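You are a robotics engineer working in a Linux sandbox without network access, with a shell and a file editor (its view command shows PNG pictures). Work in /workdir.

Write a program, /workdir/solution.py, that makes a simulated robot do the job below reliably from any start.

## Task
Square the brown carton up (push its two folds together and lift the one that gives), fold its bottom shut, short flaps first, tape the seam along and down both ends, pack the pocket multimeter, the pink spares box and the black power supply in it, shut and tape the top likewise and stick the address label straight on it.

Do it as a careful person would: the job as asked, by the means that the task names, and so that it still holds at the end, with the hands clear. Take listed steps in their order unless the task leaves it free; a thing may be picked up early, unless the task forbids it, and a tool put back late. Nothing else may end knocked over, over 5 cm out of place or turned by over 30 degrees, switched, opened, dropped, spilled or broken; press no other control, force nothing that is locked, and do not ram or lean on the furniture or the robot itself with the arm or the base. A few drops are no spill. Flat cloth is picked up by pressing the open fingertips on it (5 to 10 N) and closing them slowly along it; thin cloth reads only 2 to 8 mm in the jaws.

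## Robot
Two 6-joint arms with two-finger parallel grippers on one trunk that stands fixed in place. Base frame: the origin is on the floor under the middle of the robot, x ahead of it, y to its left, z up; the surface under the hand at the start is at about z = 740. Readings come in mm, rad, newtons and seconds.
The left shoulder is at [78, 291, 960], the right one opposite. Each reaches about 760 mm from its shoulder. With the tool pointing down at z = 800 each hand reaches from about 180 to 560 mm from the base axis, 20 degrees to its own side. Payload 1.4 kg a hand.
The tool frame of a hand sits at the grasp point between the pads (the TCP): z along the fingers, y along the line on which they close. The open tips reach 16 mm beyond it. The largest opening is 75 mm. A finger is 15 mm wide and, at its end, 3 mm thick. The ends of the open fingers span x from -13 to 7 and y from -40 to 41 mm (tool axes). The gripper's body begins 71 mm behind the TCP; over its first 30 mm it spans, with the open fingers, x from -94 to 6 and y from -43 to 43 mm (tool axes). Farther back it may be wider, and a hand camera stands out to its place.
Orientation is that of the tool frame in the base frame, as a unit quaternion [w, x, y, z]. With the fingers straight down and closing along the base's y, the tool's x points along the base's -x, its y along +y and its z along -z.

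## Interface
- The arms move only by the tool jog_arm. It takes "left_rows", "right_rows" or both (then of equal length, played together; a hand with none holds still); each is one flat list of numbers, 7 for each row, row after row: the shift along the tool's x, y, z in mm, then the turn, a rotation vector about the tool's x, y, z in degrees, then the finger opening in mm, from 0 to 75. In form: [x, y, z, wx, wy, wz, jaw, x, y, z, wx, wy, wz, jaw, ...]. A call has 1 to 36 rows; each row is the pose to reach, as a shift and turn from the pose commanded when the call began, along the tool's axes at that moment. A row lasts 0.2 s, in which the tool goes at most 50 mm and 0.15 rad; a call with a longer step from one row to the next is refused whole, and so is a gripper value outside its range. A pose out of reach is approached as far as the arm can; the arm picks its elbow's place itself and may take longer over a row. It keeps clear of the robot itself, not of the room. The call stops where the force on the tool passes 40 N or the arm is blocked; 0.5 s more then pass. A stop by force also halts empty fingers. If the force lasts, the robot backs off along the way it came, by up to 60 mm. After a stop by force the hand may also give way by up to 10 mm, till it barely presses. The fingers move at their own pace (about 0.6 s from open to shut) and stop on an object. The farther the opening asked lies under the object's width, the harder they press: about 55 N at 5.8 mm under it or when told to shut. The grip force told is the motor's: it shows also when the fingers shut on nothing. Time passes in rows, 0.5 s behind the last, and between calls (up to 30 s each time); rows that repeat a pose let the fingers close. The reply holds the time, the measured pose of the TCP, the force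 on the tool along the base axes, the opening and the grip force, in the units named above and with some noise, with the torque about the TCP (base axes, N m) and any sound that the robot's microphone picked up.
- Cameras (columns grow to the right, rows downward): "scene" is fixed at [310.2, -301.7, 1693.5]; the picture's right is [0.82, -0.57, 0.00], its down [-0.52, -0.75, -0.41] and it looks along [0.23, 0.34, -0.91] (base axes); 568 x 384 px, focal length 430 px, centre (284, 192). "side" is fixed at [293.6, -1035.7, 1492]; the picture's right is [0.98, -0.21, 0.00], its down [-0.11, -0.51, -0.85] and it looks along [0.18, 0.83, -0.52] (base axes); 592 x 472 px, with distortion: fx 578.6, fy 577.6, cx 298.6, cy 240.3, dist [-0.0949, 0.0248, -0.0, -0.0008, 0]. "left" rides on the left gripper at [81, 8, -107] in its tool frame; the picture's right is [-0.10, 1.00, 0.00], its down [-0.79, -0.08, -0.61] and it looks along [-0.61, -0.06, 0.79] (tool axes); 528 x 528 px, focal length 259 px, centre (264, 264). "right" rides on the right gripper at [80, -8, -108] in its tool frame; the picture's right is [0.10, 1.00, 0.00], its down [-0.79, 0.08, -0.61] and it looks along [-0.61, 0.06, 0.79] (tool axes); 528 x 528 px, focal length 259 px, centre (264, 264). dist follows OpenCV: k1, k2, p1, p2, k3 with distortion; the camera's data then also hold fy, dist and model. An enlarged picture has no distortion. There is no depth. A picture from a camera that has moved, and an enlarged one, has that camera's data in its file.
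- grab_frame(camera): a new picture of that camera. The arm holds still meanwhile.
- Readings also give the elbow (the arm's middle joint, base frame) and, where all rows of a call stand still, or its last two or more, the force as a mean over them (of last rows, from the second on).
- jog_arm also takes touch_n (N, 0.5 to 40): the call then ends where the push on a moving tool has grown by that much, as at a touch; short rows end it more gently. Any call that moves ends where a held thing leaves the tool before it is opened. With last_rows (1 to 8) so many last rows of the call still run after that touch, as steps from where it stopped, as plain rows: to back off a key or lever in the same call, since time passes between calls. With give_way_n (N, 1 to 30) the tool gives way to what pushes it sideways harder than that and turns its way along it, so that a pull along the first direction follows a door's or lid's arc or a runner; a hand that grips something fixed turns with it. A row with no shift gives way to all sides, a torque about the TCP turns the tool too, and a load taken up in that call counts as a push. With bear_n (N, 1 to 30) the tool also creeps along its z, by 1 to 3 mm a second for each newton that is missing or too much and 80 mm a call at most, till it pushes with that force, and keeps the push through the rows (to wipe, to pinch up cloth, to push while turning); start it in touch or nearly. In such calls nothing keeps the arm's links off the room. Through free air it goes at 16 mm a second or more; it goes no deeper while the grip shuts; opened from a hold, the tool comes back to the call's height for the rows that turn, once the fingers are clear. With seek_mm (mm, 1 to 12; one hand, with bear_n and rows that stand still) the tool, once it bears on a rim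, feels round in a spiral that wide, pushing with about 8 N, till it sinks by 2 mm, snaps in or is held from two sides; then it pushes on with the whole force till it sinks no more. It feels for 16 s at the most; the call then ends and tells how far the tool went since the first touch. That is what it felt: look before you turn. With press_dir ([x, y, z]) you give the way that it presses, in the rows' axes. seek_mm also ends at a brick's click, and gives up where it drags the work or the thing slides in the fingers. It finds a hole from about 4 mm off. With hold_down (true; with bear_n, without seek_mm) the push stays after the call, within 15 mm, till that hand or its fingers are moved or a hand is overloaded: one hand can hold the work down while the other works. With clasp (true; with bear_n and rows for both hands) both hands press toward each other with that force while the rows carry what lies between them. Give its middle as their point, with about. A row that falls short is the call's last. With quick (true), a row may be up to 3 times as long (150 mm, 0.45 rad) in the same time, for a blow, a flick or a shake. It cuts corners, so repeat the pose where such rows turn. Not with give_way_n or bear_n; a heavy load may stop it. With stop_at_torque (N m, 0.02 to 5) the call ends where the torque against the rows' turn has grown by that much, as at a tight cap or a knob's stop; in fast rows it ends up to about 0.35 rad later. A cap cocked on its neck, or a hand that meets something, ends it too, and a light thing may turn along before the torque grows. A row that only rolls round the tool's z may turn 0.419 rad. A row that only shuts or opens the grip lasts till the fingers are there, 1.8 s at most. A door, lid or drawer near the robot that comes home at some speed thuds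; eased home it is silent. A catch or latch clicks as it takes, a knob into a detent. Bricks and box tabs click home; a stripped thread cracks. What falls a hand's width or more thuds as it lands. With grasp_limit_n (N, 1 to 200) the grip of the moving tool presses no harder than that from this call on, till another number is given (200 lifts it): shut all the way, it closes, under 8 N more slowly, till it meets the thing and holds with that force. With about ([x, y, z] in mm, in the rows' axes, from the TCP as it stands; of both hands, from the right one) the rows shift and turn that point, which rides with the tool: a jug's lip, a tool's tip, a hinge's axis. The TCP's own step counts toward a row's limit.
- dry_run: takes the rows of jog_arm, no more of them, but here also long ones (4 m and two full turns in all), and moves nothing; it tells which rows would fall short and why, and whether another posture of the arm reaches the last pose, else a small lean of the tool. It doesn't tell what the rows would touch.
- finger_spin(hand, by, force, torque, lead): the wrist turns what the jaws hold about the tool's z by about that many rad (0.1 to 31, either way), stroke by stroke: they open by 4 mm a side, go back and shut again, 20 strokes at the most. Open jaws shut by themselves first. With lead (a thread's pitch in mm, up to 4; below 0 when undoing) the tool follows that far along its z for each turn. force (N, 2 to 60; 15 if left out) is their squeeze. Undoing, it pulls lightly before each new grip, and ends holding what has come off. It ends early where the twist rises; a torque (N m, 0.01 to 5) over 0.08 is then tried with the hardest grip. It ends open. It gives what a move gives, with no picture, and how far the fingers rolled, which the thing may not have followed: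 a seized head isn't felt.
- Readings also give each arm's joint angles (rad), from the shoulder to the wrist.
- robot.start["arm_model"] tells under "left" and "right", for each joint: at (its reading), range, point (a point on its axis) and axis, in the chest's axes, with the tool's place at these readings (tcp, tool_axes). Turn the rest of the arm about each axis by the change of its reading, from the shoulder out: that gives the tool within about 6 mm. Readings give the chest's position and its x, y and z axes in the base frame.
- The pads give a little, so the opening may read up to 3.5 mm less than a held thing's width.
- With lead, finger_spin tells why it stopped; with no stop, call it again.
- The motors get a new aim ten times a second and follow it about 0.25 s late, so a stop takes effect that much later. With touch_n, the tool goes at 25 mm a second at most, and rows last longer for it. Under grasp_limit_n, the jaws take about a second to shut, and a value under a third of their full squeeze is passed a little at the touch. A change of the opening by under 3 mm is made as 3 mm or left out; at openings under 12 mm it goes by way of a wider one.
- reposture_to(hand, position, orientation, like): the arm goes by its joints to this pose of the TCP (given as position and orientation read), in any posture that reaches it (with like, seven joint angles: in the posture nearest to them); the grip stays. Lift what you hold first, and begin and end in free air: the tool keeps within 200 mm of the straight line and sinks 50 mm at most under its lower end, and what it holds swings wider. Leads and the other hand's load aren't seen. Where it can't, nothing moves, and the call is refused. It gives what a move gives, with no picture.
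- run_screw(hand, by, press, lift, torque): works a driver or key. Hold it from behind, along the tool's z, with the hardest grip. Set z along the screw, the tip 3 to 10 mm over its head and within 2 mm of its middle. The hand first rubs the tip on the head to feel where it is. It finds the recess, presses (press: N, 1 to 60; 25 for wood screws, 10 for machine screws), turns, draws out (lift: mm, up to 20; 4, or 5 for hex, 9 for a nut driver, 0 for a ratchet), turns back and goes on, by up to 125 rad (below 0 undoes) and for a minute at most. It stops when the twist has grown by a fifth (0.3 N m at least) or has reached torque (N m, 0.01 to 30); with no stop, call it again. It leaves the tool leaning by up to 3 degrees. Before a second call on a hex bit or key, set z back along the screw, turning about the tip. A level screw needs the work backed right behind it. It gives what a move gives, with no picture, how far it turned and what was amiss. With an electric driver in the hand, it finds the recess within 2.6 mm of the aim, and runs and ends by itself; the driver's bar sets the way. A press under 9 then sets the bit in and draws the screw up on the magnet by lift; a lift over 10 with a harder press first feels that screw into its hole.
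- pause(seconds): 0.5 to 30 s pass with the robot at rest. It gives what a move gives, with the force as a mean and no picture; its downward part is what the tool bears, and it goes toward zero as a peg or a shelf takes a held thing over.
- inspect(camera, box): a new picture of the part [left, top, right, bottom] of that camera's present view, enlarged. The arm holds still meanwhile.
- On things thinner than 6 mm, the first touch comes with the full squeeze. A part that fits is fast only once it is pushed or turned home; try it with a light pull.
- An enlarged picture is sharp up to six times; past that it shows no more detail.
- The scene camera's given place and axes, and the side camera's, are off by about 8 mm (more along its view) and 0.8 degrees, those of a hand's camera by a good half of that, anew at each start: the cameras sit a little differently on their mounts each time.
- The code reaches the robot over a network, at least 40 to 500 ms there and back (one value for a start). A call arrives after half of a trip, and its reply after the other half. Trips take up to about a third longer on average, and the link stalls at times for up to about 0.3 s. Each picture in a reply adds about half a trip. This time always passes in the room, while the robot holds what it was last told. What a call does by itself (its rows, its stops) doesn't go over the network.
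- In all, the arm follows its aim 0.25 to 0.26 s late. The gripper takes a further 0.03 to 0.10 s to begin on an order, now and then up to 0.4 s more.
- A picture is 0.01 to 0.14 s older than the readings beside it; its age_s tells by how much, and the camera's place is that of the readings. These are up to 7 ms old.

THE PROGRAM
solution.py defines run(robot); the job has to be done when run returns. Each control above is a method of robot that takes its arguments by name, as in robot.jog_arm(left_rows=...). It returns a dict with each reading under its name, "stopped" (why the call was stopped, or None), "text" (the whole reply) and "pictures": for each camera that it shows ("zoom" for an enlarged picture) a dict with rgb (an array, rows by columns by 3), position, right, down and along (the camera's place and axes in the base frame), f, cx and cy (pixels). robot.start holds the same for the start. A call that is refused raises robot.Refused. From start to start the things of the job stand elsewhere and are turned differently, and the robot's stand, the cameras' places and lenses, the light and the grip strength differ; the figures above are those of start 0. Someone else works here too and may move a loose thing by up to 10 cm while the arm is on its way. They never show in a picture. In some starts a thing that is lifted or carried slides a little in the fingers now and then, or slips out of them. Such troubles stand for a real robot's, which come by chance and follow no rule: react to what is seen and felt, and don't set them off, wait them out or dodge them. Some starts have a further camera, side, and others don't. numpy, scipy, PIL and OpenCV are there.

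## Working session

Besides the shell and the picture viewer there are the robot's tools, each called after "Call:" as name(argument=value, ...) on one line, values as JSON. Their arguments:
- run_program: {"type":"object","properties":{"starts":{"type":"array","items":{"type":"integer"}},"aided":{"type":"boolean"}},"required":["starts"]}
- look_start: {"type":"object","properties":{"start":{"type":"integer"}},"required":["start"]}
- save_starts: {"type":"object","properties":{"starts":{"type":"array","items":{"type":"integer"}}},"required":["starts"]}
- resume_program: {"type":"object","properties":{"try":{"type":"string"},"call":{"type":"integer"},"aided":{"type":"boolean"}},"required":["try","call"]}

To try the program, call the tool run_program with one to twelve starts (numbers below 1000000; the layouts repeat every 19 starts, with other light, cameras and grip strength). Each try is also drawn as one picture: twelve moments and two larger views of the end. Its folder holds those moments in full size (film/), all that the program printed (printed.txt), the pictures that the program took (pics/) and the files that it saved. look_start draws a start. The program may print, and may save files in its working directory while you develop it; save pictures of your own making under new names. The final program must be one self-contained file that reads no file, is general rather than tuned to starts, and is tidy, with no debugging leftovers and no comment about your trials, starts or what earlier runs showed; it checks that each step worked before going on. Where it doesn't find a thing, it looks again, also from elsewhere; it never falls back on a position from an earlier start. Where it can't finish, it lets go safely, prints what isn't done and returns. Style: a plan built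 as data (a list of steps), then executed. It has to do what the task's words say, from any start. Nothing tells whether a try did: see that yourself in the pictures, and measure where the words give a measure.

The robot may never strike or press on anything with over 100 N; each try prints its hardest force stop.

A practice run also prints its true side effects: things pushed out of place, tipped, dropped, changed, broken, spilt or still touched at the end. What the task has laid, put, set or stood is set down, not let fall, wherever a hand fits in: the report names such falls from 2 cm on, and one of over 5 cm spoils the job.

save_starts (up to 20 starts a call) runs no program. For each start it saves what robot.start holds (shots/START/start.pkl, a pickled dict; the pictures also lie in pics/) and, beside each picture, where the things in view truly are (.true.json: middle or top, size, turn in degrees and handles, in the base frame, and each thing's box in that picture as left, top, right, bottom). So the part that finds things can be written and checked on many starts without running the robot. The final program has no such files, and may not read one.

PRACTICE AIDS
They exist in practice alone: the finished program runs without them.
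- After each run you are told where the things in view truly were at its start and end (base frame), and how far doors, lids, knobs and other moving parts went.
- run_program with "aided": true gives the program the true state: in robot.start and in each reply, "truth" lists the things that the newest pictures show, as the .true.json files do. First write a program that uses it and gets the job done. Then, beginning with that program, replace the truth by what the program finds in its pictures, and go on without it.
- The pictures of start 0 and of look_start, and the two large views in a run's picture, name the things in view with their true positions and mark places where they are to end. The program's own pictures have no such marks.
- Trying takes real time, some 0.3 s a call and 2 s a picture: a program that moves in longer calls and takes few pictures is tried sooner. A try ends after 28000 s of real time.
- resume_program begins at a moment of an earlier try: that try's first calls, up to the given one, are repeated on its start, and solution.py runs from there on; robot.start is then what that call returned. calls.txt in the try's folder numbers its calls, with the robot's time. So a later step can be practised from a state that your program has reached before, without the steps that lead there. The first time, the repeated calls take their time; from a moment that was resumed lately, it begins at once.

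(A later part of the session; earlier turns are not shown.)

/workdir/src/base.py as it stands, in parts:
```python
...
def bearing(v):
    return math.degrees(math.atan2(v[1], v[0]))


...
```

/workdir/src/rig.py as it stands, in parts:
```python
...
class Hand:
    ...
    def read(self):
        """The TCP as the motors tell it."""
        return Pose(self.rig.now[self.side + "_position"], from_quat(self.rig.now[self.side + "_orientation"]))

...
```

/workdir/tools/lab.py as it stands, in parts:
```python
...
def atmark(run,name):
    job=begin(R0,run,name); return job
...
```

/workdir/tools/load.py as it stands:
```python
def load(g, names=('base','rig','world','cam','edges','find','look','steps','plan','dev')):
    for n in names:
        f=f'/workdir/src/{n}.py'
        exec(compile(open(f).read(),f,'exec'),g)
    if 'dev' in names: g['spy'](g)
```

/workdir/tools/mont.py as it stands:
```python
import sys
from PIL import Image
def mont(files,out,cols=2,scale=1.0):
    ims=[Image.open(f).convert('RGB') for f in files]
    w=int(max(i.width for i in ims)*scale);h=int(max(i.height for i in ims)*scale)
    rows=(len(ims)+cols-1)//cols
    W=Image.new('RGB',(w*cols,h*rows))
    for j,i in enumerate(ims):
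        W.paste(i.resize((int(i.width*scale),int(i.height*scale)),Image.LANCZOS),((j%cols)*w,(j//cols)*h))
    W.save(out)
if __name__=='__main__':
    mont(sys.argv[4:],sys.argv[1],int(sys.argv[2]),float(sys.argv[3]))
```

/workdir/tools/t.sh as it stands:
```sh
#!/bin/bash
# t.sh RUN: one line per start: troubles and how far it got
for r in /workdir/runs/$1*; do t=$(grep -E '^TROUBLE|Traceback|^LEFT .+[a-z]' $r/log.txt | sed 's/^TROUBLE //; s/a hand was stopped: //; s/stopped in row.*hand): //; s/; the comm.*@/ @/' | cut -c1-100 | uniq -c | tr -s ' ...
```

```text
truly, parts that move: brown carton left bottom flap turns from 90 (shut) to 0 (open) degrees: 0 at the start, 0 to 152.4 on the way, 89.7 at the end; brown carton front bottom flap turns from 90 (shut) to 0 (open) degrees: 0 at the start, -8.3 to 90.5 on the way, 90 at the end; brown carton left wall turns from 90 (shut) to 0 (open) degrees: 2 at the start, 2 to 135 on the way, 88.8 at the end; brown carton left top flap turns from 90 (shut) to 0 (open) degrees: 0 at the start, -1.4 to 139.7 on the way, 90 at the end; brown carton front top flap turns from 90 (shut) to 0 (open) degrees: 0 at the start, -1.7 to 90.4 on the way, 90.3 at the end; brown carton back bottom flap turns from 90 (shut) to 0 (open) degrees: 0 at the start, -2.4 to 90.5 on the way, 90 at the end; brown carton back wall turns from 90 (shut) to 0 (open) degrees: 178 at the start, 45 to 178 on the way, 91.2 at the end; brown carton right bottom flap turns from 90 (shut) to 0 (open) degrees: -0 at the start, -0 to 140.3 on the way, 89.7 at the end

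start 129: the program ran to its end; ended at 1569 s after 593 calls; force stops 0; side effects: none; picture: runs/077_start129/film.png
truly, at the start (base frame, mm): brown carton middle [511.0, -199.0, 742.0], turned -61.0 degrees; pocket multimeter middle [522.0, 100.0, 754.0], turned -177.0 degrees; brown carton inside top [474.0, -219.0, 818.0], turned -61.0 degrees; pink spares box middle [474.0, -19.0, 754.0], turned -83.0 degrees; black power supply middle [679.0, -35.0, 755.0], turned 148.0 degrees; address label middle [662.0, 105.0, 815.0], turned -103.0 degrees; brown carton left bottom flap middle [422.0, -208.0, 748.0], turned to 0.0 degrees (shut 90.0, open 0.0); brown carton front bottom flap middle [435.0, -240.0, 742.0], turned to 0.0 degrees (shut 90.0, open 0.0); brown carton left wall middle [494.0, -168.0, 748.0], turned to 2.0 degrees (shut 90.0, open 0.0); brown carton left top flap middle [567.0, -129.0, 748.0], turned to 0.0 degrees (shut 90.0, open 0.0); brown carton back bottom flap middle [507.0, -372.0, 751.0], turned to 0.0 degrees (shut 90.0, open 0.0); brown carton front top flap middle [587.0, -158.0, 742.0], turned to 0.0 degrees (shut 90.0, open 0.0); brown carton back wall middle [583.0, -331.0, 751.0], turned to 178.0 degrees (shut 90.0, open 0.0)
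truly, at the end (base frame, mm): brown carton middle [516.0, -114.0, 790.0], turned -54.0 degrees; pocket multimeter middle [419.0, -191.0, 762.0], turned -145.0 degrees; brown carton inside top [453.0, -158.0, 748.0], turned -54.0 degrees; pink spares box middle [456.0, -112.0, 761.0], turned 36.0 degrees; black power supply middle [511.0, -192.0, 762.0], turned 36.0 degrees; address label middle [483.0, -146.0, 840.0], turned -144.0 degrees; brown carton left top flap middle [413.0, -100.0, 834.0], turned to 90.0 degrees (shut 90.0, open 0.0); brown carton front top flap middle [485.0, -136.0, 838.0], turned to 90.3 degrees (shut 90.0, open 0.0); brown carton left wall middle [390.0, -70.0, 790.0], turned to 87.5 degrees (shut 90.0, open 0.0); brown carton back top flap middle [426.0, -186.0, 838.0], turned to 90.2 degrees (shut 90.0, open 0.0); brown carton back wall middle [395.0, -208.0, 790.0], turned to 92.5 degrees (shut 90.0, open 0.0); brown carton left bottom flap middle [413.0, -100.0, 745.0], turned to 89.7 degrees (shut 90.0, open 0.0); brown carton right top flap middle [497.0, -222.0, 834.0], turned to 90.0 degrees (shut 90.0, open 0.0); brown carton front bottom flap middle [485.0, -136.0, 742.0], turned to 90.0 degrees (shut 90.0, open 0.0); brown carton back bottom flap middle [426.0, -186.0, 742.0], turned to 90.0 degrees (shut 90.0, open 0.0); brown carton right wall middle [520.0, -252.0, 790.0], turned to 87.5 degrees (shut 90.0, open 0.0)
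truly, parts that move: brown carton left bottom flap turns from 90 (shut) to 0 (open) degrees: 0 at the start, 0 to 151.5 on the way, 89.7 at the end; brown carton front bottom flap turns from 90 (shut) to 0 (open) degrees: 0 at the start, -9.9 to 90.4 on the way, 90 at the end; brown carton left wall turns from 90 (shut) to 0 (open) degrees: 2 at the start, 2 to 135 on the way, 87.5 at the end; brown carton left top flap turns from 90 (shut) to 0 (open) degrees: 0 at the start, 0 to 139.8 on the way, 90 at the end; brown carton back bottom flap turns from 90 (shut) to 0 (open) degrees: 0 at the start, -2.8 to 90.4 on the way, 90 at the end; brown carton front top flap turns from 90 (shut) to 0 (open) degrees: 0 at the start, -1.7 to 90.4 on the way, 90.3 at the end; brown carton back wall turns from 90 (shut) to 0 (open) degrees: 178 at the start, 45 to 178 on the way, 92.5 at the end; brown carton back top flap turns from 90 (shut) to 0 (open) degrees: 0 at the start, -1 to 90.3 on the way, 90.2 at the end
fold the top's long flaps: the long flaps are caught

start 130: the program ran to its end; ended at 1550 s after 588 calls; force stops 0; side effects: none; picture: runs/077_start130/film.png
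truly, at the start (base frame, mm): brown carton middle [372.0, -235.0, 742.0], turned -73.0 degrees; pocket multimeter middle [457.0, 198.0, 754.0], turned -113.0 degrees; brown carton inside top [332.0, -247.0, 818.0], turned -73.0 degrees; pink spares box middle [360.0, 77.0, 754.0], turned 102.0 degrees; black power supply middle [459.0, 17.0, 755.0], turned 12.0 degrees; address label middle [602.0, 72.0, 815.0], turned -71.0 degrees; brown carton left bottom flap middle [283.0, -226.0, 748.0], turned to 0.0 degrees (shut 90.0, open 0.0); brown carton left wall middle [362.0, -201.0, 748.0], turned to 2.0 degrees (shut 90.0, open 0.0); brown carton front bottom flap middle [290.0, -260.0, 742.0], turned to 0.0 degrees (shut 90.0, open 0.0); brown carton left top flap middle [441.0, -177.0, 748.0], turned to 0.0 degrees (shut 90.0, open 0.0); brown carton front top flap middle [455.0, -210.0, 742.0], turned to 0.0 degrees (shut 90.0, open 0.0); brown carton back bottom flap middle [334.0, -404.0, 751.0], turned to 0.0 degrees (shut 90.0, open 0.0); brown carton back wall middle [416.0, -378.0, 751.0], turned to 178.0 degrees (shut 90.0, open 0.0); label feeder middle [627.0, 81.0, 777.0], turned -71.0 degrees; brown carton back top flap middle [499.0, -353.0, 751.0], turned to 0.0 degrees (shut 90.0, open 0.0); brown carton right bottom flap middle [348.0, -436.0, 744.0], turned to -0.0 degrees (shut 90.0, open 0.0)
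truly, at the end (base frame, mm): brown carton middle [487.0, -124.0, 790.0], turned -59.0 degrees; pocket multimeter middle [382.0, -190.0, 762.0], turned -149.0 degrees; brown carton inside top [421.0, -163.0, 748.0], turned -59.0 degrees; pink spares box middle [427.0, -118.0, 761.0], turned -148.0 degrees; black power supply middle [477.0, -202.0, 762.0], turned -149.0 degrees; address label middle [445.0, -152.0, 840.0], turned -149.0 degrees; brown carton back top flap middle [391.0, -188.0, 838.0], turned to 90.2 degrees (shut 90.0, open 0.0); brown carton right top flap middle [459.0, -230.0, 834.0], turned to 90.0 degrees (shut 90.0, open 0.0); brown carton front top flap middle [454.0, -143.0, 838.0], turned to 90.3 degrees (shut 90.0, open 0.0); brown carton left top flap middle [386.0, -102.0, 834.0], turned to 90.0 degrees (shut 90.0, open 0.0); brown carton back wall middle [358.0, -208.0, 790.0], turned to 92.5 degrees (shut 90.0, open 0.0); brown carton right wall middle [480.0, -262.0, 790.0], turned to 87.5 degrees (shut 90.0, open 0.0); brown carton back bottom flap middle [391.0, -188.0, 742.0], turned to 90.0 degrees (shut 90.0, open 0.0); brown carton right bottom flap middle [459.0, -230.0, 745.0], turned to 89.7 degrees (shut 90.0, open 0.0); brown carton left wall middle [365.0, -70.0, 790.0], turned to 87.5 degrees (shut 90.0, open 0.0); brown carton front bottom flap middle [454.0, -143.0, 742.0], turned to 90.0 degrees (shut 90.0, open 0.0)
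truly, parts that move: brown carton left bottom flap turns from 90 (shut) to 0 (open) degrees: 0 at the start, 0 to 151.7 on the way, 89.7 at the end; brown carton left wall turns from 90 (shut) to 0 (open) degrees: 2 at the start, 2 to 135 on the way, 87.5 at the end; brown carton front bottom flap turns from 90 (shut) to 0 (open) degrees: 0 at the start, -8 to 90.4 on the way, 90 at the end; brown carton left top flap turns from 90 (shut) to 0 (open) degrees: 0 at the start, 0 to 139.8 on the way, 90 at the end; brown carton front top flap turns from 90 (shut) to 0 (open) degrees: 0 at the start, -1.7 to 90.4 on the way, 90.3 at the end; brown carton back bottom flap turns from 90 (shut) to 0 (open) degrees: 0 at the start, -1.9 to 90.4 on the way, 90 at the end; brown carton back wall turns from 90 (shut) to 0 (open) degrees: 178 at the start, 45 to 178 on the way, 92.5 at the end; brown carton back top flap turns from 90 (shut) to 0 (open) degrees: 0 at the start, -0.1 to 90.3 on the way, 90.2 at the end
pack the pocket multimeter: the pocket multimeter is not in the fingers
fold the top's long flaps: the long flaps are caught

start 131: the program ran to its end; ended at 1450 s after 552 calls; force stops 0; side effects: none; picture: runs/077_start131/film.png
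truly, at the start (base frame, mm): brown carton middle [499.0, -183.0, 742.0], turned -78.0 degrees; pocket multimeter middle [535.0, 186.0, 754.0], turned 12.0 degrees; brown carton inside top [458.0, -192.0, 818.0], turned -78.0 degrees; pink spares box middle [387.0, 54.0, 754.0], turned -35.0 degrees; black power supply middle [521.0, 17.0, 755.0], turned -81.0 degrees; address label middle [666.0, 100.0, 815.0], turned -53.0 degrees; brown carton left bottom flap middle [411.0, -166.0, 748.0], turned to 0.0 degrees (shut 90.0, open 0.0); brown carton front bottom flap middle [414.0, -202.0, 742.0], turned to 0.0 degrees (shut 90.0, open 0.0); brown carton left wall middle [491.0, -149.0, 748.0], turned to 2.0 degrees (shut 90.0, open 0.0); brown carton back bottom flap middle [447.0, -348.0, 751.0], turned to 0.0 degrees (shut 90.0, open 0.0); brown carton left top flap middle [572.0, -131.0, 748.0], turned to 0.0 degrees (shut 90.0, open 0.0); brown carton right bottom flap middle [458.0, -381.0, 744.0], turned to -0.0 degrees (shut 90.0, open 0.0); brown carton back wall middle [531.0, -329.0, 751.0], turned to 178.0 degrees (shut 90.0, open 0.0); brown carton front top flap middle [583.0, -165.0, 742.0], turned to 0.0 degrees (shut 90.0, open 0.0); brown carton right wall middle [539.0, -364.0, 744.0], turned to 2.0 degrees (shut 90.0, open 0.0); brown carton back top flap middle [615.0, -311.0, 751.0], turned to 0.0 degrees (shut 90.0, open 0.0)
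truly, at the end (base frame, mm): brown carton middle [500.0, -122.0, 790.0], turned -60.0 degrees; pocket multimeter middle [397.0, -192.0, 762.0], turned -150.0 degrees; brown carton inside top [434.0, -161.0, 748.0], turned -60.0 degrees; pink spares box middle [441.0, -116.0, 761.0], turned 31.0 degrees; black power supply middle [486.0, -200.0, 762.0], turned -149.0 degrees; address label middle [460.0, -152.0, 840.0], turned -150.0 degrees; brown carton back top flap middle [404.0, -186.0, 838.0], turned to 90.2 degrees (shut 90.0, open 0.0); brown carton right top flap middle [471.0, -228.0, 834.0], turned to 90.0 degrees (shut 90.0, open 0.0); brown carton front top flap middle [467.0, -142.0, 838.0], turned to 90.3 degrees (shut 90.0, open 0.0); brown carton left top flap middle [400.0, -99.0, 834.0], turned to 90.0 degrees (shut 90.0, open 0.0); brown carton back wall middle [371.0, -205.0, 790.0], turned to 92.6 degrees (shut 90.0, open 0.0); brown carton right wall middle [492.0, -261.0, 790.0], turned to 87.4 degrees (shut 90.0, open 0.0); brown carton right bottom flap middle [471.0, -228.0, 745.0], turned to 89.7 degrees (shut 90.0, open 0.0); brown carton back bottom flap middle [404.0, -186.0, 742.0], turned to 90.0 degrees (shut 90.0, open 0.0); brown carton left wall middle [379.0, -67.0, 790.0], turned to 87.4 degrees (shut 90.0, open 0.0); brown carton front bottom flap middle [467.0, -142.0, 742.0], turned to 90.0 degrees (shut 90.0, open 0.0)
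truly, parts that move: brown carton left bottom flap turns from 90 (shut) to 0 (open) degrees: 0 at the start, 0 to 153.2 on the way, 89.7 at the end; brown carton front bottom flap turns from 90 (shut) to 0 (open) degrees: 0 at the start, -9.1 to 90.4 on the way, 90 at the end; brown carton left wall turns from 90 (shut) to 0 (open) degrees: 2 at the start, 2 to 135 on the way, 87.4 at the end; brown carton back bottom flap turns from 90 (shut) to 0 (open) degrees: 0 at the start, -1.8 to 90.3 on the way, 90 at the end; brown carton left top flap turns from 90 (shut) to 0 (open) degrees: 0 at the start, 0 to 139.8 on the way, 90 at the end; brown carton right bottom flap turns from 90 (shut) to 0 (open) degrees: -0 at the start, -0 to 141.6 on the way, 89.7 at the end; brown carton back wall turns from 90 (shut) to 0 (open) degrees: 178 at the start, 45 to 178 on the way, 92.6 at the end; brown carton front top flap turns from 90 (shut) to 0 (open) degrees: 0 at the start, -1.7 to 90.3 on the way, 90.3 at the end

start 132: the program ran to its end; ended at 1434 s after 534 calls; force stops 0; side effects: none; picture: runs/077_start132/film.png
truly, at the start (base frame, mm): pocket multimeter middle [399.0, 55.0, 754.0], turned -144.0 degrees; brown carton inside top [374.0, -186.0, 818.0], turned -74.0 degrees; pink spares box middle [338.0, 233.0, 754.0], turned 119.0 degrees; black power supply middle [553.0, -10.0, 755.0], turned -122.0 degrees; address label middle [527.0, 134.0, 815.0], turned -85.0 degrees; brown carton left bottom flap middle [326.0, -164.0, 748.0], turned to 0.0 degrees (shut 90.0, open 0.0); brown carton left wall middle [405.0, -141.0, 748.0], turned to 2.0 degrees (shut 90.0, open 0.0); brown carton front bottom flap middle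 [332.0, -199.0, 742.0], turned to 0.0 degrees (shut 90.0, open 0.0); brown carton left top flap middle [484.0, -117.0, 748.0], turned to 0.0 degrees (shut 90.0, open 0.0); brown carton front top flap middle [498.0, -150.0, 742.0], turned to 0.0 degrees (shut 90.0, open 0.0); brown carton back bottom flap middle [375.0, -343.0, 751.0], turned to 0.0 degrees (shut 90.0, open 0.0); brown carton back wall middle [457.0, -318.0, 751.0], turned to 178.0 degrees (shut 90.0, open 0.0); brown carton back top flap middle [540.0, -294.0, 751.0], turned to 0.0 degrees (shut 90.0, open 0.0); label feeder middle [553.0, 136.0, 777.0], turned -85.0 degrees; blue tape gun middle [387.0, -555.0, 769.0], turned 10.0 degrees; carton leaflet middle [716.0, -392.0, 873.0], turned -76.0 degrees
truly, at the end (base frame, mm): brown carton middle [491.0, -94.0, 790.0], turned -59.0 degrees; pocket multimeter middle [386.0, -161.0, 762.0], turned -149.0 degrees; brown carton inside top [425.0, -134.0, 748.0], turned -59.0 degrees; black power supply middle [481.0, -172.0, 762.0], turned 33.0 degrees; address label middle [453.0, -120.0, 840.0], turned -148.0 degrees; brown carton back top flap middle [393.0, -156.0, 838.0], turned to 90.2 degrees (shut 90.0, open 0.0); brown carton right top flap middle [463.0, -198.0, 834.0], turned to 90.0 degrees (shut 90.0, open 0.0); brown carton left top flap middle [389.0, -71.0, 834.0], turned to 90.0 degrees (shut 90.0, open 0.0); brown carton front top flap middle [458.0, -114.0, 838.0], turned to 90.3 degrees (shut 90.0, open 0.0); brown carton back wall middle [361.0, -175.0, 790.0], turned to 91.1 degrees (shut 90.0, open 0.0); brown carton left wall middle [369.0, -39.0, 790.0], turned to 88.9 degrees (shut 90.0, open 0.0); brown carton right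 wall middle [483.0, -231.0, 790.0], turned to 88.9 degrees (shut 90.0, open 0.0); brown carton back bottom flap middle [393.0, -156.0, 742.0], turned to 90.0 degrees (shut 90.0, open 0.0); brown carton left bottom flap middle [389.0, -71.0, 745.0], turned to 89.7 degrees (shut 90.0, open 0.0); brown carton front bottom flap middle [458.0, -114.0, 742.0], turned to 90.0 degrees (shut 90.0, open 0.0); label feeder middle [553.0, 136.0, 777.0], turned -85.0 degrees
truly, parts that move: brown carton left bottom flap turns from 90 (shut) to 0 (open) degrees: 0 at the start, 0 to 153 on the way, 89.7 at the end; brown carton left wall turns from 90 (shut) to 0 (open) degrees: 2 at the start, 2 to 135 on the way, 88.9 at the end; brown carton front bottom flap turns from 90 (shut) to 0 (open) degrees: 0 at the start, -5.7 to 90.4 on the way, 90 at the end; brown carton left top flap turns from 90 (shut) to 0 (open) degrees: 0 at the start, 0 to 139.7 on the way, 90 at the end; brown carton front top flap turns from 90 (shut) to 0 (open) degrees: 0 at the start, -1.7 to 90.4 on the way, 90.3 at the end; brown carton back bottom flap turns from 90 (shut) to 0 (open) degrees: 0 at the start, -2.2 to 90.4 on the way, 90 at the end; brown carton back wall turns from 90 (shut) to 0 (open) degrees: 178 at the start, 45 to 178 on the way, 91.1 at the end; brown carton back top flap turns from 90 (shut) to 0 (open) degrees: 0 at the start, -4.8 to 90.3 on the way, 90.2 at the end

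start 133: the program ran to its end; ended at 1551 s after 572 calls; force stops 0; side effects: none; picture: runs/077_start133/film.png
truly, at the start (base frame, mm): brown carton middle [516.0, -66.0, 742.0], turned -89.0 degrees; pocket multimeter middle [516.0, 271.0, 754.0], turned -132.0 degrees; brown carton inside top [474.0, -66.0, 818.0], turned -89.0 degrees; pink spares box middle [389.0, 198.0, 754.0], turned 136.0 degrees; black power supply middle [501.0, 120.0, 755.0], turned 1.0 degrees; address label middle [629.0, 182.0, 815.0], turned -87.0 degrees; brown carton left bottom flap middle [433.0, -32.0, 748.0], turned to 0.0 degrees (shut 90.0, open 0.0); brown carton front bottom flap middle [430.0, -67.0, 742.0], turned to 0.0 degrees (shut 90.0, open 0.0); brown carton back bottom flap middle [432.0, -217.0, 751.0], turned to 0.0 degrees (shut 90.0, open 0.0); brown carton left wall middle [516.0, -31.0, 748.0], turned to 2.0 degrees (shut 90.0, open 0.0); brown carton right bottom flap middle [436.0, -252.0, 744.0], turned to -0.0 degrees (shut 90.0, open 0.0); label feeder middle [655.0, 184.0, 777.0], turned -87.0 degrees; brown carton back wall middle [518.0, -216.0, 751.0], turned to 178.0 degrees (shut 90.0, open 0.0); brown carton left top flap middle [598.0, -29.0, 748.0], turned to 0.0 degrees (shut 90.0, open 0.0); brown carton right wall middle [519.0, -251.0, 744.0], turned to 2.0 degrees (shut 90.0, open 0.0); brown carton front top flap middle [602.0, -64.0, 742.0], turned to 0.0 degrees (shut 90.0, open 0.0)
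truly, at the end (base frame, mm): brown carton middle [503.0, -122.0, 790.0], turned -60.0 degrees; pocket multimeter middle [399.0, -190.0, 762.0], turned 30.0 degrees; brown carton inside top [437.0, -160.0, 748.0], turned -60.0 degrees; pink spares box middle [443.0, -115.0, 761.0], turned -149.0 degrees; black power supply middle [492.0, -200.0, 762.0], turned -151.0 degrees; address label middle [465.0, -150.0, 840.0], turned -150.0 degrees; brown carton back top flap middle [406.0, -185.0, 838.0], turned to 90.2 degrees (shut 90.0, open 0.0); brown carton right top flap middle [474.0, -228.0, 834.0], turned to 90.0 degrees (shut 90.0, open 0.0); brown carton front top flap middle [470.0, -141.0, 838.0], turned to 90.3 degrees (shut 90.0, open 0.0); brown carton left top flap middle [403.0, -98.0, 834.0], turned to 90.0 degrees (shut 90.0, open 0.0); brown carton back wall middle [373.0, -204.0, 790.0], turned to 92.5 degrees (shut 90.0, open 0.0); brown carton right wall middle [494.0, -260.0, 790.0], turned to 87.5 degrees (shut 90.0, open 0.0); brown carton right bottom flap middle [474.0, -228.0, 745.0], turned to 89.7 degrees (shut 90.0, open 0.0); brown carton back bottom flap middle [406.0, -185.0, 742.0], turned to 90.0 degrees (shut 90.0, open 0.0); brown carton left wall middle [383.0, -66.0, 790.0], turned to 87.5 degrees (shut 90.0, open 0.0); brown carton front bottom flap middle [470.0, -141.0, 742.0], turned to 90.0 degrees (shut 90.0, open 0.0)
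truly, parts that move: brown carton left bottom flap turns from 90 (shut) to 0 (open) degrees: 0 at the start, 0 to 152.5 on the way, 89.7 at the end; brown carton front bottom flap turns from 90 (shut) to 0 (open) degrees: 0 at the start, -6.3 to 90.4 on the way, 90 at the end; brown carton back bottom flap turns from 90 (shut) to 0 (open) degrees: 0 at the start, -2.6 to 90.4 on the way, 90 at the end; brown carton left wall turns from 90 (shut) to 0 (open) degrees: 2 at the start, 2 to 135 on the way, 87.5 at the end; brown carton right bottom flap turns from 90 (shut) to 0 (open) degrees: -0 at the start, -0 to 140 on the way, 89.7 at the end; brown carton back wall turns from 90 (shut) to 0 (open) degrees: 178 at the start, 45 to 178 on the way, 92.5 at the end; brown carton left top flap turns from 90 (shut) to 0 (open) degrees: 0 at the start, 0 to 139.8 on the way, 90 at the end; brown carton right wall turns from 90 (shut) to 0 (open) degrees: 2 at the start, 2 to 135 on the way, 87.5 at the end
make room: a hand was stopped: stopped in row 7 (right hand): the held thing left the tool; the commanded pose is now the measured one
tape the bottom: a hand was stopped: stopped in row 5 (right hand): the held thing left the tool; the commanded pose is now the measured one

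start 134: the program ran to its end; ended at 1444 s after 552 calls; force stops 0; side effects: none; picture: runs/077_start134/film.png
truly, at the start (base frame, mm): pocket multimeter middle [311.0, 192.0, 754.0], turned -145.0 degrees; brown carton inside top [280.0, -194.0, 818.0], turned -101.0 degrees; pink spares box middle [278.0, 38.0, 754.0], turned -130.0 degrees; black power supply middle [399.0, -10.0, 755.0], turned 79.0 degrees; address label middle [542.0, 63.0, 815.0], turned -115.0 degrees; brown carton left wall middle [328.0, -167.0, 748.0], turned to 2.0 degrees (shut 90.0, open 0.0); brown carton left top flap middle [409.0, -183.0, 748.0], turned to 0.0 degrees (shut 90.0, open 0.0); brown carton front top flap middle [406.0, -218.0, 742.0], turned to 0.0 degrees (shut 90.0, open 0.0); brown carton left bottom flap middle [247.0, -152.0, 748.0], turned to 0.0 degrees (shut 90.0, open 0.0); brown carton front bottom flap middle [237.0, -185.0, 742.0], turned to 0.0 degrees (shut 90.0, open 0.0); brown carton back wall middle [293.0, -349.0, 751.0], turned to 178.0 degrees (shut 90.0, open 0.0); brown carton back top flap middle [378.0, -365.0, 751.0], turned to 0.0 degrees (shut 90.0, open 0.0); brown carton back bottom flap middle [208.0, -333.0, 751.0], turned to 0.0 degrees (shut 90.0, open 0.0); brown carton right wall middle [286.0, -384.0, 744.0], turned to 2.0 degrees (shut 90.0, open 0.0); brown carton right top flap middle [367.0, -399.0, 744.0], turned to -0.0 degrees (shut 90.0, open 0.0); brown carton right bottom flap middle [206.0, -368.0, 744.0], turned to -0.0 degrees (shut 90.0, open 0.0)
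truly, at the end (base frame, mm): brown carton middle [485.0, -121.0, 790.0], turned -60.0 degrees; pocket multimeter middle [379.0, -186.0, 762.0], turned -150.0 degrees; brown carton inside top [418.0, -160.0, 748.0], turned -60.0 degrees; pink spares box middle [424.0, -116.0, 761.0], turned 31.0 degrees; black power supply middle [470.0, -200.0, 762.0], turned 32.0 degrees; address label middle [447.0, -149.0, 840.0], turned -149.0 degrees; brown carton right top flap middle [456.0, -227.0, 834.0], turned to 90.0 degrees (shut 90.0, open 0.0); brown carton back top flap middle [388.0, -185.0, 838.0], turned to 90.2 degrees (shut 90.0, open 0.0); brown carton front top flap middle [452.0, -140.0, 838.0], turned to 90.3 degrees (shut 90.0, open 0.0); brown carton right wall middle [476.0, -259.0, 790.0], turned to 87.5 degrees (shut 90.0, open 0.0); brown carton back wall middle [355.0, -204.0, 790.0], turned to 92.5 degrees (shut 90.0, open 0.0); brown carton left top flap middle [384.0, -98.0, 834.0], turned to 90.0 degrees (shut 90.0, open 0.0); brown carton right bottom flap middle [456.0, -227.0, 745.0], turned to 89.7 degrees (shut 90.0, open 0.0); brown carton back bottom flap middle [388.0, -185.0, 742.0], turned to 90.0 degrees (shut 90.0, open 0.0); brown carton front bottom flap middle [452.0, -140.0, 742.0], turned to 90.0 degrees (shut 90.0, open 0.0); brown carton left wall middle [363.0, -66.0, 790.0], turned to 87.5 degrees (shut 90.0, open 0.0)
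truly, parts that move: brown carton left wall turns from 90 (shut) to 0 (open) degrees: 2 at the start, 2 to 135 on the way, 87.5 at the end; brown carton left top flap turns from 90 (shut) to 0 (open) degrees: 0 at the start, -1.5 to 139.7 on the way, 90 at the end; brown carton front top flap turns from 90 (shut) to 0 (open) degrees: 0 at the start, -1.7 to 90.4 on the way, 90.3 at the end; brown carton left bottom flap turns from 90 (shut) to 0 (open) degrees: 0 at the start, 0 to 153.2 on the way, 89.7 at the end; brown carton front bottom flap turns from 90 (shut) to 0 (open) degrees: 0 at the start, -9.1 to 90.4 on the way, 90 at the end; brown carton back wall turns from 90 (shut) to 0 (open) degrees: 178 at the start, 45 to 178 on the way, 92.5 at the end; brown carton back top flap turns from 90 (shut) to 0 (open) degrees: 0 at the start, -0.3 to 90.3 on the way, 90.2 at the end; brown carton back bottom flap turns from 90 (shut) to 0 (open) degrees: 0 at the start, -2.3 to 90.4 on the way, 90 at the end
pack the black power supply: a hand was stopped: stopped in row 6 (left hand): the held thing left the tool; the commanded pose is now the measured one

start 135: the program ran to its end; ended at 1555 s after 570 calls; force stops 0; side effects: none; picture: runs/077_start135/film.png
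truly, at the start (base frame, mm): brown carton middle [481.0, -155.0, 742.0], turned -90.0 degrees; pocket multimeter middle [504.0, 32.0, 754.0], turned -174.0 degrees; brown carton inside top [438.0, -155.0, 818.0], turned -90.0 degrees; pink spares box middle [356.0, 53.0, 754.0], turned -37.0 degrees; black power supply middle [612.0, 7.0, 755.0], turned 27.0 degrees; address label middle [615.0, 130.0, 815.0], turned -90.0 degrees; brown carton front bottom flap middle [394.0, -155.0, 742.0], turned to 0.0 degrees (shut 90.0, open 0.0); brown carton left bottom flap middle [398.0, -120.0, 748.0], turned to 0.0 degrees (shut 90.0, open 0.0); brown carton back bottom flap middle [394.0, -305.0, 751.0], turned to 0.0 degrees (shut 90.0, open 0.0); brown carton left wall middle [480.0, -120.0, 748.0], turned to 2.0 degrees (shut 90.0, open 0.0); brown carton right bottom flap middle [398.0, -340.0, 744.0], turned to -0.0 degrees (shut 90.0, open 0.0); brown carton back wall middle [480.0, -305.0, 751.0], turned to 178.0 degrees (shut 90.0, open 0.0); brown carton right wall middle [480.0, -340.0, 744.0], turned to 2.0 degrees (shut 90.0, open 0.0); brown carton left top flap middle [563.0, -120.0, 748.0], turned to 0.0 degrees (shut 90.0, open 0.0); brown carton front top flap middle [567.0, -155.0, 742.0], turned to 0.0 degrees (shut 90.0, open 0.0); brown carton back top flap middle [567.0, -305.0, 751.0], turned to 0.0 degrees (shut 90.0, open 0.0)
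truly, at the end (base frame, mm): brown carton middle [505.0, -120.0, 790.0], turned -58.0 degrees; pocket multimeter middle [403.0, -191.0, 762.0], turned -148.0 degrees; brown carton inside top [439.0, -161.0, 748.0], turned -58.0 degrees; pink spares box middle [449.0, -116.0, 761.0], turned 32.0 degrees; black power supply middle [495.0, -199.0, 762.0], turned 32.0 degrees; address label middle [466.0, -149.0, 840.0], turned -147.0 degrees; brown carton left top flap middle [404.0, -100.0, 834.0], turned to 90.0 degrees (shut 90.0, open 0.0); brown carton back top flap middle [410.0, -187.0, 838.0], turned to 90.2 degrees (shut 90.0, open 0.0); brown carton front top flap middle [472.0, -140.0, 838.0], turned to 90.3 degrees (shut 90.0, open 0.0); brown carton back wall middle [378.0, -207.0, 790.0], turned to 92.6 degrees (shut 90.0, open 0.0); brown carton left wall middle [382.0, -68.0, 790.0], turned to 87.4 degrees (shut 90.0, open 0.0); brown carton right top flap middle [479.0, -227.0, 834.0], turned to 90.0 degrees (shut 90.0, open 0.0); brown carton left bottom flap middle [404.0, -100.0, 745.0], turned to 89.7 degrees (shut 90.0, open 0.0); brown carton back bottom flap middle [410.0, -187.0, 742.0], turned to 90.0 degrees (shut 90.0, open 0.0); brown carton right wall middle [500.0, -259.0, 790.0], turned to 87.4 degrees (shut 90.0, open 0.0); brown carton front bottom flap middle [472.0, -140.0, 742.0], turned to 90.0 degrees (shut 90.0, open 0.0)
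truly, parts that move: brown carton front bottom flap turns from 90 (shut) to 0 (open) degrees: 0 at the start, -9.5 to 90.4 on the way, 90 at the end; brown carton left bottom flap turns from 90 (shut) to 0 (open) degrees: 0 at the start, 0 to 150.8 on the way, 89.7 at the end; brown carton back bottom flap turns from 90 (shut) to 0 (open) degrees: 0 at the start, -1.9 to 90.3 on the way, 90 at the end; brown carton left wall turns from 90 (shut) to 0 (open) degrees: 2 at the start, 2 to 135 on the way, 87.4 at the end; brown carton right bottom flap turns from 90 (shut) to 0 (open) degrees: -0 at the start, -0 to 139 on the way, 89.7 at the end; brown carton back wall turns from 90 (shut) to 0 (open) degrees: 178 at the start, 45 to 178 on the way, 92.6 at the end; brown carton right wall turns from 90 (shut) to 0 (open) degrees: 2 at the start, 2 to 135 on the way, 87.4 at the end; brown carton left top flap turns from 90 (shut) to 0 (open) degrees: 0 at the start, -1.8 to 139.7 on the way, 90 at the end
pack the pocket multimeter: the pocket multimeter has been moved

start 136: the program ran to its end; ended at 2288 s after 830 calls; force stops 0; side effects: none; picture: runs/077_start136/film.png
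truly, at the start (base frame, mm): brown carton middle [360.0, -172.0, 742.0], turned -93.0 degrees; pocket multimeter middle [281.0, 144.0, 754.0], turned -89.0 degrees; brown carton inside top [318.0, -170.0, 818.0], turned -93.0 degrees; pink spares box middle [283.0, 43.0, 754.0], turned 11.0 degrees; black power supply middle [408.0, 39.0, 755.0], turned -84.0 degrees; address label middle [397.0, 182.0, 815.0], turned -101.0 degrees; brown carton left bottom flap middle [280.0, -133.0, 748.0], turned to 0.0 degrees (shut 90.0, open 0.0); brown carton front bottom flap middle [274.0, -168.0, 742.0], turned to 0.0 degrees (shut 90.0, open 0.0); label feeder middle [422.0, 177.0, 777.0], turned -101.0 degrees; brown carton left wall middle [362.0, -137.0, 748.0], turned to 2.0 degrees (shut 90.0, open 0.0); brown carton back bottom flap middle [267.0, -318.0, 751.0], turned to 0.0 degrees (shut 90.0, open 0.0); brown carton left top flap middle [444.0, -141.0, 748.0], turned to 0.0 degrees (shut 90.0, open 0.0); brown carton front top flap middle [446.0, -177.0, 742.0], turned to 0.0 degrees (shut 90.0, open 0.0); brown carton back wall middle [353.0, -322.0, 751.0], turned to 178.0 degrees (shut 90.0, open 0.0); brown carton back top flap middle [439.0, -326.0, 751.0], turned to 0.0 degrees (shut 90.0, open 0.0)
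truly, at the end (base frame, mm): brown carton middle [486.0, -125.0, 790.0], turned -60.0 degrees; pocket multimeter middle [380.0, -189.0, 762.0], turned 30.0 degrees; pink spares box middle [426.0, -116.0, 761.0], turned 30.0 degrees; black power supply middle [472.0, -199.0, 762.0], turned -149.0 degrees; address label middle [397.0, 182.0, 815.0], turned -101.0 degrees; brown carton right top flap middle [457.0, -229.0, 834.0], turned to 90.0 degrees (shut 90.0, open 0.0); brown carton front top flap middle [453.0, -144.0, 838.0], turned to 90.3 degrees (shut 90.0, open 0.0); brown carton left top flap middle [384.0, -100.0, 834.0], turned to 90.0 degrees (shut 90.0, open 0.0); brown carton back top flap middle [388.0, -185.0, 838.0], turned to 90.3 degrees (shut 90.0, open 0.0); brown carton right wall middle [476.0, -261.0, 790.0], turned to 88.8 degrees (shut 90.0, open 0.0); brown carton left wall middle [364.0, -68.0, 790.0], turned to 88.8 degrees (shut 90.0, open 0.0); brown carton front bottom flap middle [453.0, -144.0, 742.0], turned to 90.0 degrees (shut 90.0, open 0.0); brown carton back wall middle [355.0, -204.0, 790.0], turned to 91.2 degrees (shut 90.0, open 0.0); brown carton back bottom flap middle [388.0, -185.0, 742.0], turned to 90.0 degrees (shut 90.0, open 0.0); brown carton left bottom flap middle [384.0, -100.0, 745.0], turned to 89.7 degrees (shut 90.0, open 0.0); carton leaflet middle [763.0, -97.0, 873.0], turned -90.0 degrees
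truly, parts that move: brown carton left bottom flap turns from 90 (shut) to 0 (open) degrees: 0 at the start, 0 to 151.9 on the way, 89.7 at the end; brown carton front bottom flap turns from 90 (shut) to 0 (open) degrees: 0 at the start, -7.7 to 90.4 on the way, 90 at the end; brown carton left wall turns from 90 (shut) to 0 (open) degrees: 2 at the start, 2 to 135 on the way, 88.8 at the end; brown carton back bottom flap turns from 90 (shut) to 0 (open) degrees: 0 at the start, -1.6 to 90.4 on the way, 90 at the end; brown carton left top flap turns from 90 (shut) to 0 (open) degrees: 0 at the start, -1.5 to 139.7 on the way, 90 at the end; brown carton front top flap turns from 90 (shut) to 0 (open) degrees: 0 at the start, -1.7 to 90.4 on the way, 90.3 at the end; brown carton back wall turns from 90 (shut) to 0 (open) degrees: 178 at the start, 45 to 178 on the way, 91.2 at the end; brown carton back top flap turns from 90 (shut) to 0 (open) degrees: 0 at the start, -6.1 to 90.3 on the way, 90.3 at the end
put the tape gun back: a hand was stopped: stopped in row 7 (right hand): the held thing left the tool; the commanded pose is now the measured one
put the tape gun back: the tape gun is not to be seen
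put the tape gun back: the tape gun is not to be seen
put the tape gun back: the tape gun is not to be seen
put the tape gun back: the tape gun is not to be seen
put the tape gun back: the tape gun is not to be seen
put the tape gun back: the tape gun is not to be seen
put the tape gun back: the tape gun is not to be seen

start 137: the program ran to its end; ended at 1601 s after 629 calls; force stops 0; side effects: none; picture: runs/077_start137/film.png
truly, at the start (base frame, mm): pocket multimeter middle [271.0, 73.0, 754.0], turned 87.0 degrees; brown carton inside top [285.0, -253.0, 818.0], turned -75.0 degrees; pink spares box middle [249.0, -14.0, 754.0], turned -81.0 degrees; black power supply middle [408.0, 108.0, 755.0], turned 172.0 degrees; address label middle [492.0, 10.0, 815.0], turned -82.0 degrees; brown carton left wall middle [317.0, -209.0, 748.0], turned to 2.0 degrees (shut 90.0, open 0.0); brown carton left top flap middle [396.0, -187.0, 748.0], turned to 0.0 degrees (shut 90.0, open 0.0); brown carton front top flap middle [409.0, -220.0, 742.0], turned to 0.0 degrees (shut 90.0, open 0.0); brown carton left bottom flap middle [237.0, -230.0, 748.0], turned to 0.0 degrees (shut 90.0, open 0.0); brown carton front bottom flap middle [242.0, -265.0, 742.0], turned to 0.0 degrees (shut 90.0, open 0.0); brown carton back wall middle [365.0, -387.0, 751.0], turned to 178.0 degrees (shut 90.0, open 0.0); brown carton back top flap middle [448.0, -365.0, 751.0], turned to 0.0 degrees (shut 90.0, open 0.0); brown carton back bottom flap middle [282.0, -410.0, 751.0], turned to 0.0 degrees (shut 90.0, open 0.0); label feeder middle [518.0, 14.0, 777.0], turned -82.0 degrees; carton leaflet middle [678.0, -377.0, 873.0], turned -85.0 degrees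; blue tape gun middle [389.0, -559.0, 769.0], turned -4.0 degrees
truly, at the end (base frame, mm): brown carton middle [494.0, -131.0, 790.0], turned -60.0 degrees; pocket multimeter middle [389.0, -195.0, 762.0], turned -151.0 degrees; brown carton inside top [428.0, -169.0, 748.0], turned -60.0 degrees; pink spares box middle [436.0, -124.0, 761.0], turned -152.0 degrees; black power supply middle [479.0, -206.0, 762.0], turned 32.0 degrees; address label middle [455.0, -152.0, 840.0], turned -149.0 degrees; brown carton back top flap middle [396.0, -192.0, 838.0], turned to 90.3 degrees (shut 90.0, open 0.0); brown carton left top flap middle [393.0, -107.0, 834.0], turned to 90.0 degrees (shut 90.0, open 0.0); brown carton front top flap middle [461.0, -150.0, 838.0], turned to 90.3 degrees (shut 90.0, open 0.0); brown carton right top flap middle [465.0, -235.0, 834.0], turned to 90.0 degrees (shut 90.0, open 0.0); brown carton back wall middle [363.0, -211.0, 790.0], turned to 91.4 degrees (shut 90.0, open 0.0); brown carton left wall middle [373.0, -74.0, 790.0], turned to 88.6 degrees (shut 90.0, open 0.0); brown carton left bottom flap middle [393.0, -107.0, 745.0], turned to 89.7 degrees (shut 90.0, open 0.0); label feeder middle [518.0, 14.0, 777.0], turned -82.0 degrees; brown carton back bottom flap middle [396.0, -192.0, 742.0], turned to 90.0 degrees (shut 90.0, open 0.0); brown carton right wall middle [485.0, -268.0, 790.0], turned to 88.6 degrees (shut 90.0, open 0.0)
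truly, parts that move: brown carton left wall turns from 90 (shut) to 0 (open) degrees: 2 at the start, 2 to 135 on the way, 88.6 at the end; brown carton left top flap turns from 90 (shut) to 0 (open) degrees: 0 at the start, -1.5 to 139.7 on the way, 90 at the end; brown carton front top flap turns from 90 (shut) to 0 (open) degrees: 0 at the start, -2.1 to 90.4 on the way, 90.3 at the end; brown carton left bottom flap turns from 90 (shut) to 0 (open) degrees: 0 at the start, 0 to 153.6 on the way, 89.7 at the end; brown carton front bottom flap turns from 90 (shut) to 0 (open) degrees: 0 at the start, -7 to 90.5 on the way, 90 at the end; brown carton back wall turns from 90 (shut) to 0 (open) degrees: 178 at the start, 45 to 178 on the way, 91.4 at the end; brown carton back top flap turns from 90 (shut) to 0 (open) degrees: 0 at the start, -6.1 to 90.3 on the way, 90.3 at the end; brown carton back bottom flap turns from 90 (shut) to 0 (open) degrees: 0 at the start, -2.2 to 90.5 on the way, 90 at the end
pack the pocket multimeter: the pocket multimeter has been moved
press the label down: the label does not lie flat and straight
```

```bash
cd /workdir; tools/t.sh 077 | cut -c1-200; sed -n '/MARK tape2/,/MARK trouble3/p' runs/077_start136/log.txt | sed -E 's/ (lB|rB|fB|kB|lt|rt|ft|kt|lw)=[0-9-]+//g; s/ +/ /g' | cut -c1-170;  R=runs/077_start136; T=$(find $R -maxdepth 1 -name 's*trouble_scene.png' | sort); echo $T; python3 tools/mont.py v/a.png 2 1.4 $(echo $T | cut -d' ' -f1,2)
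```

```text
126 label t=1572  1 long2 the long flaps are caught @fold_long_flaps:531>fold:483;
127 label t=1640 
128 label t=1484 
129 label t=1567  1 long2 the long flaps are caught @fold_long_flaps:531>fold:483;
130 label t=1547  1 pm the pocket multimeter is not in the fingers @pack:758>hand_over:750>shift_item:252>shift:157>pick; 1 long2 the long flaps are caught @fold_long_flaps:531>fold:483;
131 label t=1448 
132 label t=1432 
133 label t=1548  1 room the held thing left the tool @make_room:272>lay_gun_ready:308>shift_gun:293>shift:157>pick_up:1; 1 tape the held thing left the tool @tape:590>pick_up:107;
134 label t=1442  1 ps the held thing left the tool @pack:758>hand_over:750>shift_item:252>shift:158>put_down:135;
135 label t=1552  1 pm the pocket multimeter has been moved @pack:758>hand_over:750>shift_item:252>shift:157>pick_up:98>;
136 trouble8 t=2274  1 back the held thing left the tool @return_gun:320>shift_gun:293>shift:157>pick_up:107; 7 back the tape gun is not to be seen @;
137 label t=1598  1 pm the pocket multimeter has been moved @pack:760>pick_up:98>keys:93; 1 label the label does not lie flat and straight @press_label:930;
MARK tape2 call 475 t=1366
 see gun p138 e0.70 c0.84 d0.4 moved [3.2 0.3] err [ 1.8 -2.4] 0.2
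took tape gun 21.8 lm0,0,1 F0,0,-1 rm0,0,1 F1,-2,0 C 486 -125 790 -60 90
 !! call 483 stopped in row 7 (right hand): the held thing left the tool; the commanded pose is now the measured one []
TROUBLE back a hand was stopped: stopped in row 7 (right hand): the held thing left the tool; the commanded pose is now the measured one @return_gun:320>shift_gun:293>shi
 at lm1,0,1 F-1,0,0 rm0,0,0 F0,-1,-1 C 486 -125 790 -60 90
MARK trouble1 call 484 t=1393
 see box p140 e0.48 d0.2 moved [5.3 0.2] err [-1.6 -2.6] -0.2 skew -2/1 [90 90 90 90] 1s
 see gun p142 e0.09 c0.20 d0.8 UNSURE moved [27.4 7. ] err [49.3 52.6] 3.2
 see gun p142 e0.01 c0.16 d0.9 UNSURE moved [158.5 53.6] err [ -4.3 -94.6] -57.4
 see gun p144 e0.13 c0.17 d0.6 UNSURE moved [42.8 6.9] err [21.9 18.8] -10.7
 see gun p142 e0.12 c0.29 d0.5 UNSURE moved [106.3 34. ] err [ 6.3 -43.4] -37.8
 see gun p146 e0.13 c0.20 d0.7 UNSURE moved [35.5 1.3] err [43.7 32.4] -5.2
 see gun p142 e0.12 c0.27 d0.5 UNSURE moved [107.9 34. ] err [ 6.5 -45.1] -37.8
 see gun p148 e0.10 c0.24 d1.0 UNSURE moved [46.6 3.6] err [23.5 14.9] -7.4
 see gun p142 e0.09 c0.19 d0.5 UNSURE moved [62.6 8.9] err [20.8 -1. ] -12.7
TROUBLE back the tape gun is not to be seen @
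 at lm-1,-1,1 F0,0,0 rm1,-1,-1 F3,-1,-1 C 486 -125 790 -60 90
MARK trouble2 call 535 t=1505
 see box p163 e0.57 d0.1 moved [0.7 0.5] err [-1.5 -3.3] 0.2 skew -1/1 [90 90 90 90] 1s
 see gun p165 e0.10 c0.15 d0.8 UNSURE moved [13.3 2.1] err [15.2 51.1] -1.7
 see gun p165 e0.12 c0.25 d0.7 UNSURE moved [123.3 43.9] err [ -3.5 -58.8] -47.7
 see gun p167 e0.05 c0.20 d0.9 UNSURE moved [45.5 6.6] err [49.2 24. ] -10.4
 see gun p165 e0.11 c0.24 d0.5 UNSURE moved [123.7 47.1] err [ 0.4 -60. ] -50.9
 see gun p169 e0.13 c0.11 d0.7 UNSURE moved [44. 10.6] err [11.8 19.1] -14.4
 see gun p165 e0.09 c0.25 d0.4 UNSURE moved [123.4 44.2] err [ -1.3 -59.4] -48.0
 see gun p171 e0.04 c0.25 d0.6 UNSURE moved [54.6 1.5] err [30. 7.3] -5.3
 see gun p165 e0.08 c0.14 d0.4 UNSURE moved [55. 1.3] err [4.4 9.9] -5.1
TROUBLE back the tape gun is not to be seen @
 at lm-1,-1,2 F0,0,0 rm0,0,-1 F-2,0,1 C 486 -125 790 -60 90
MARK trouble3 call 584 t=1630
runs/077_start136/s139_trouble_scene.png runs/077_start136/s162_trouble_scene.png runs/077_start136/s185_trouble_scene.png runs/077_start136/s208_trouble_scene.png runs/077_start136/s231_trouble_scene.png runs/077_start136/s254_trouble_scene.png runs/077_start136/s277_trouble_scene.png runs/077_start136/s300_trouble_scene.png
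```

View /workdir/v/a.png

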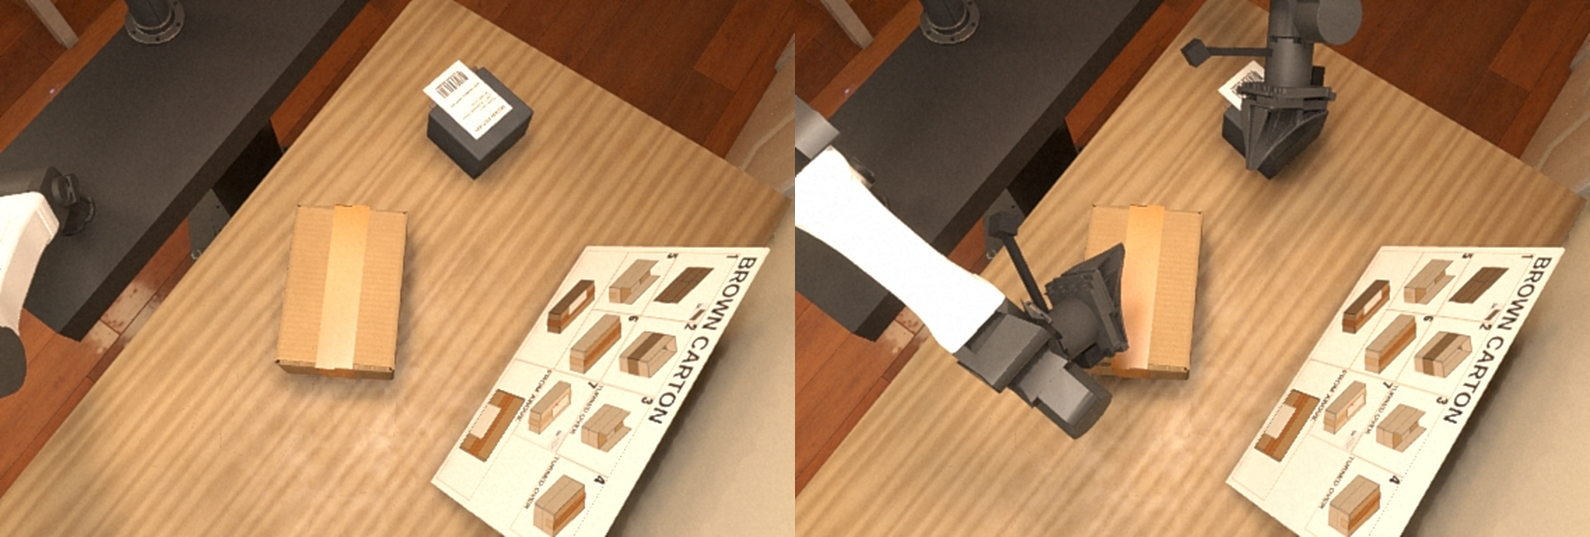

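```bash
cd /workdir; R=runs/077_start136; python3 tools/mont.py v/a.png 3 1.0 $R/p138_*.png $R/p14[1-7]_right.png $R/p166_right.png $R/p168_right.png; python3 - <<'E'
exec(open('/workdir/tools/lab.py').read())
for m in ('tape2','trouble1','trouble2'):
    job=atmark('077_start136',m); print(m,TR.get('blue tape gun'), job.places[GUN].p, bearing(job.places[GUN].R[:,0]), job.gun_home.p, bearing(job.gun_home.R[:,0]))
E
```

```text
tape2 {'name': 'blue tape gun', 'centre': [489.0, -591.0, 769.0], 'size': [307.0, 125.0, 58.0], 'yaw': 33.0, 'tilt': 0, 'foot_top_z': [740.0, 798.0], 'handles': [[420.0, -656.0, 769.0]]} [ 521.3 -568.1  740. ] 33.37307264168425 [ 519.8 -542.1  740. ] 14.168811685617944
trouble1 {'name': 'blue tape gun', 'centre': [526.0, -654.0, 786.0], 'size': [307.0, 125.0, 58.0], 'yaw': 37.0, 'tilt': 90, 'foot_top_z': [706.0, 865.0], 'handles': [[454.0, -709.0, 758.0]]} [ 523.9 -566.2  740. ] 33.09367372945083 [ 519.8 -542.1  740. ] 14.168811685617944
trouble2 {'name': 'blue tape gun', 'centre': [526.0, -654.0, 786.0], 'size': [307.0, 125.0, 58.0], 'yaw': 37.0, 'tilt': 90, 'foot_top_z': [706.0, 865.0], 'handles': [[454.0, -709.0, 758.0]]} [ 537.8 -563.4  740. ] 33.093673729450835 [ 519.8 -542.1  740. ] 14.168811685617944
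```

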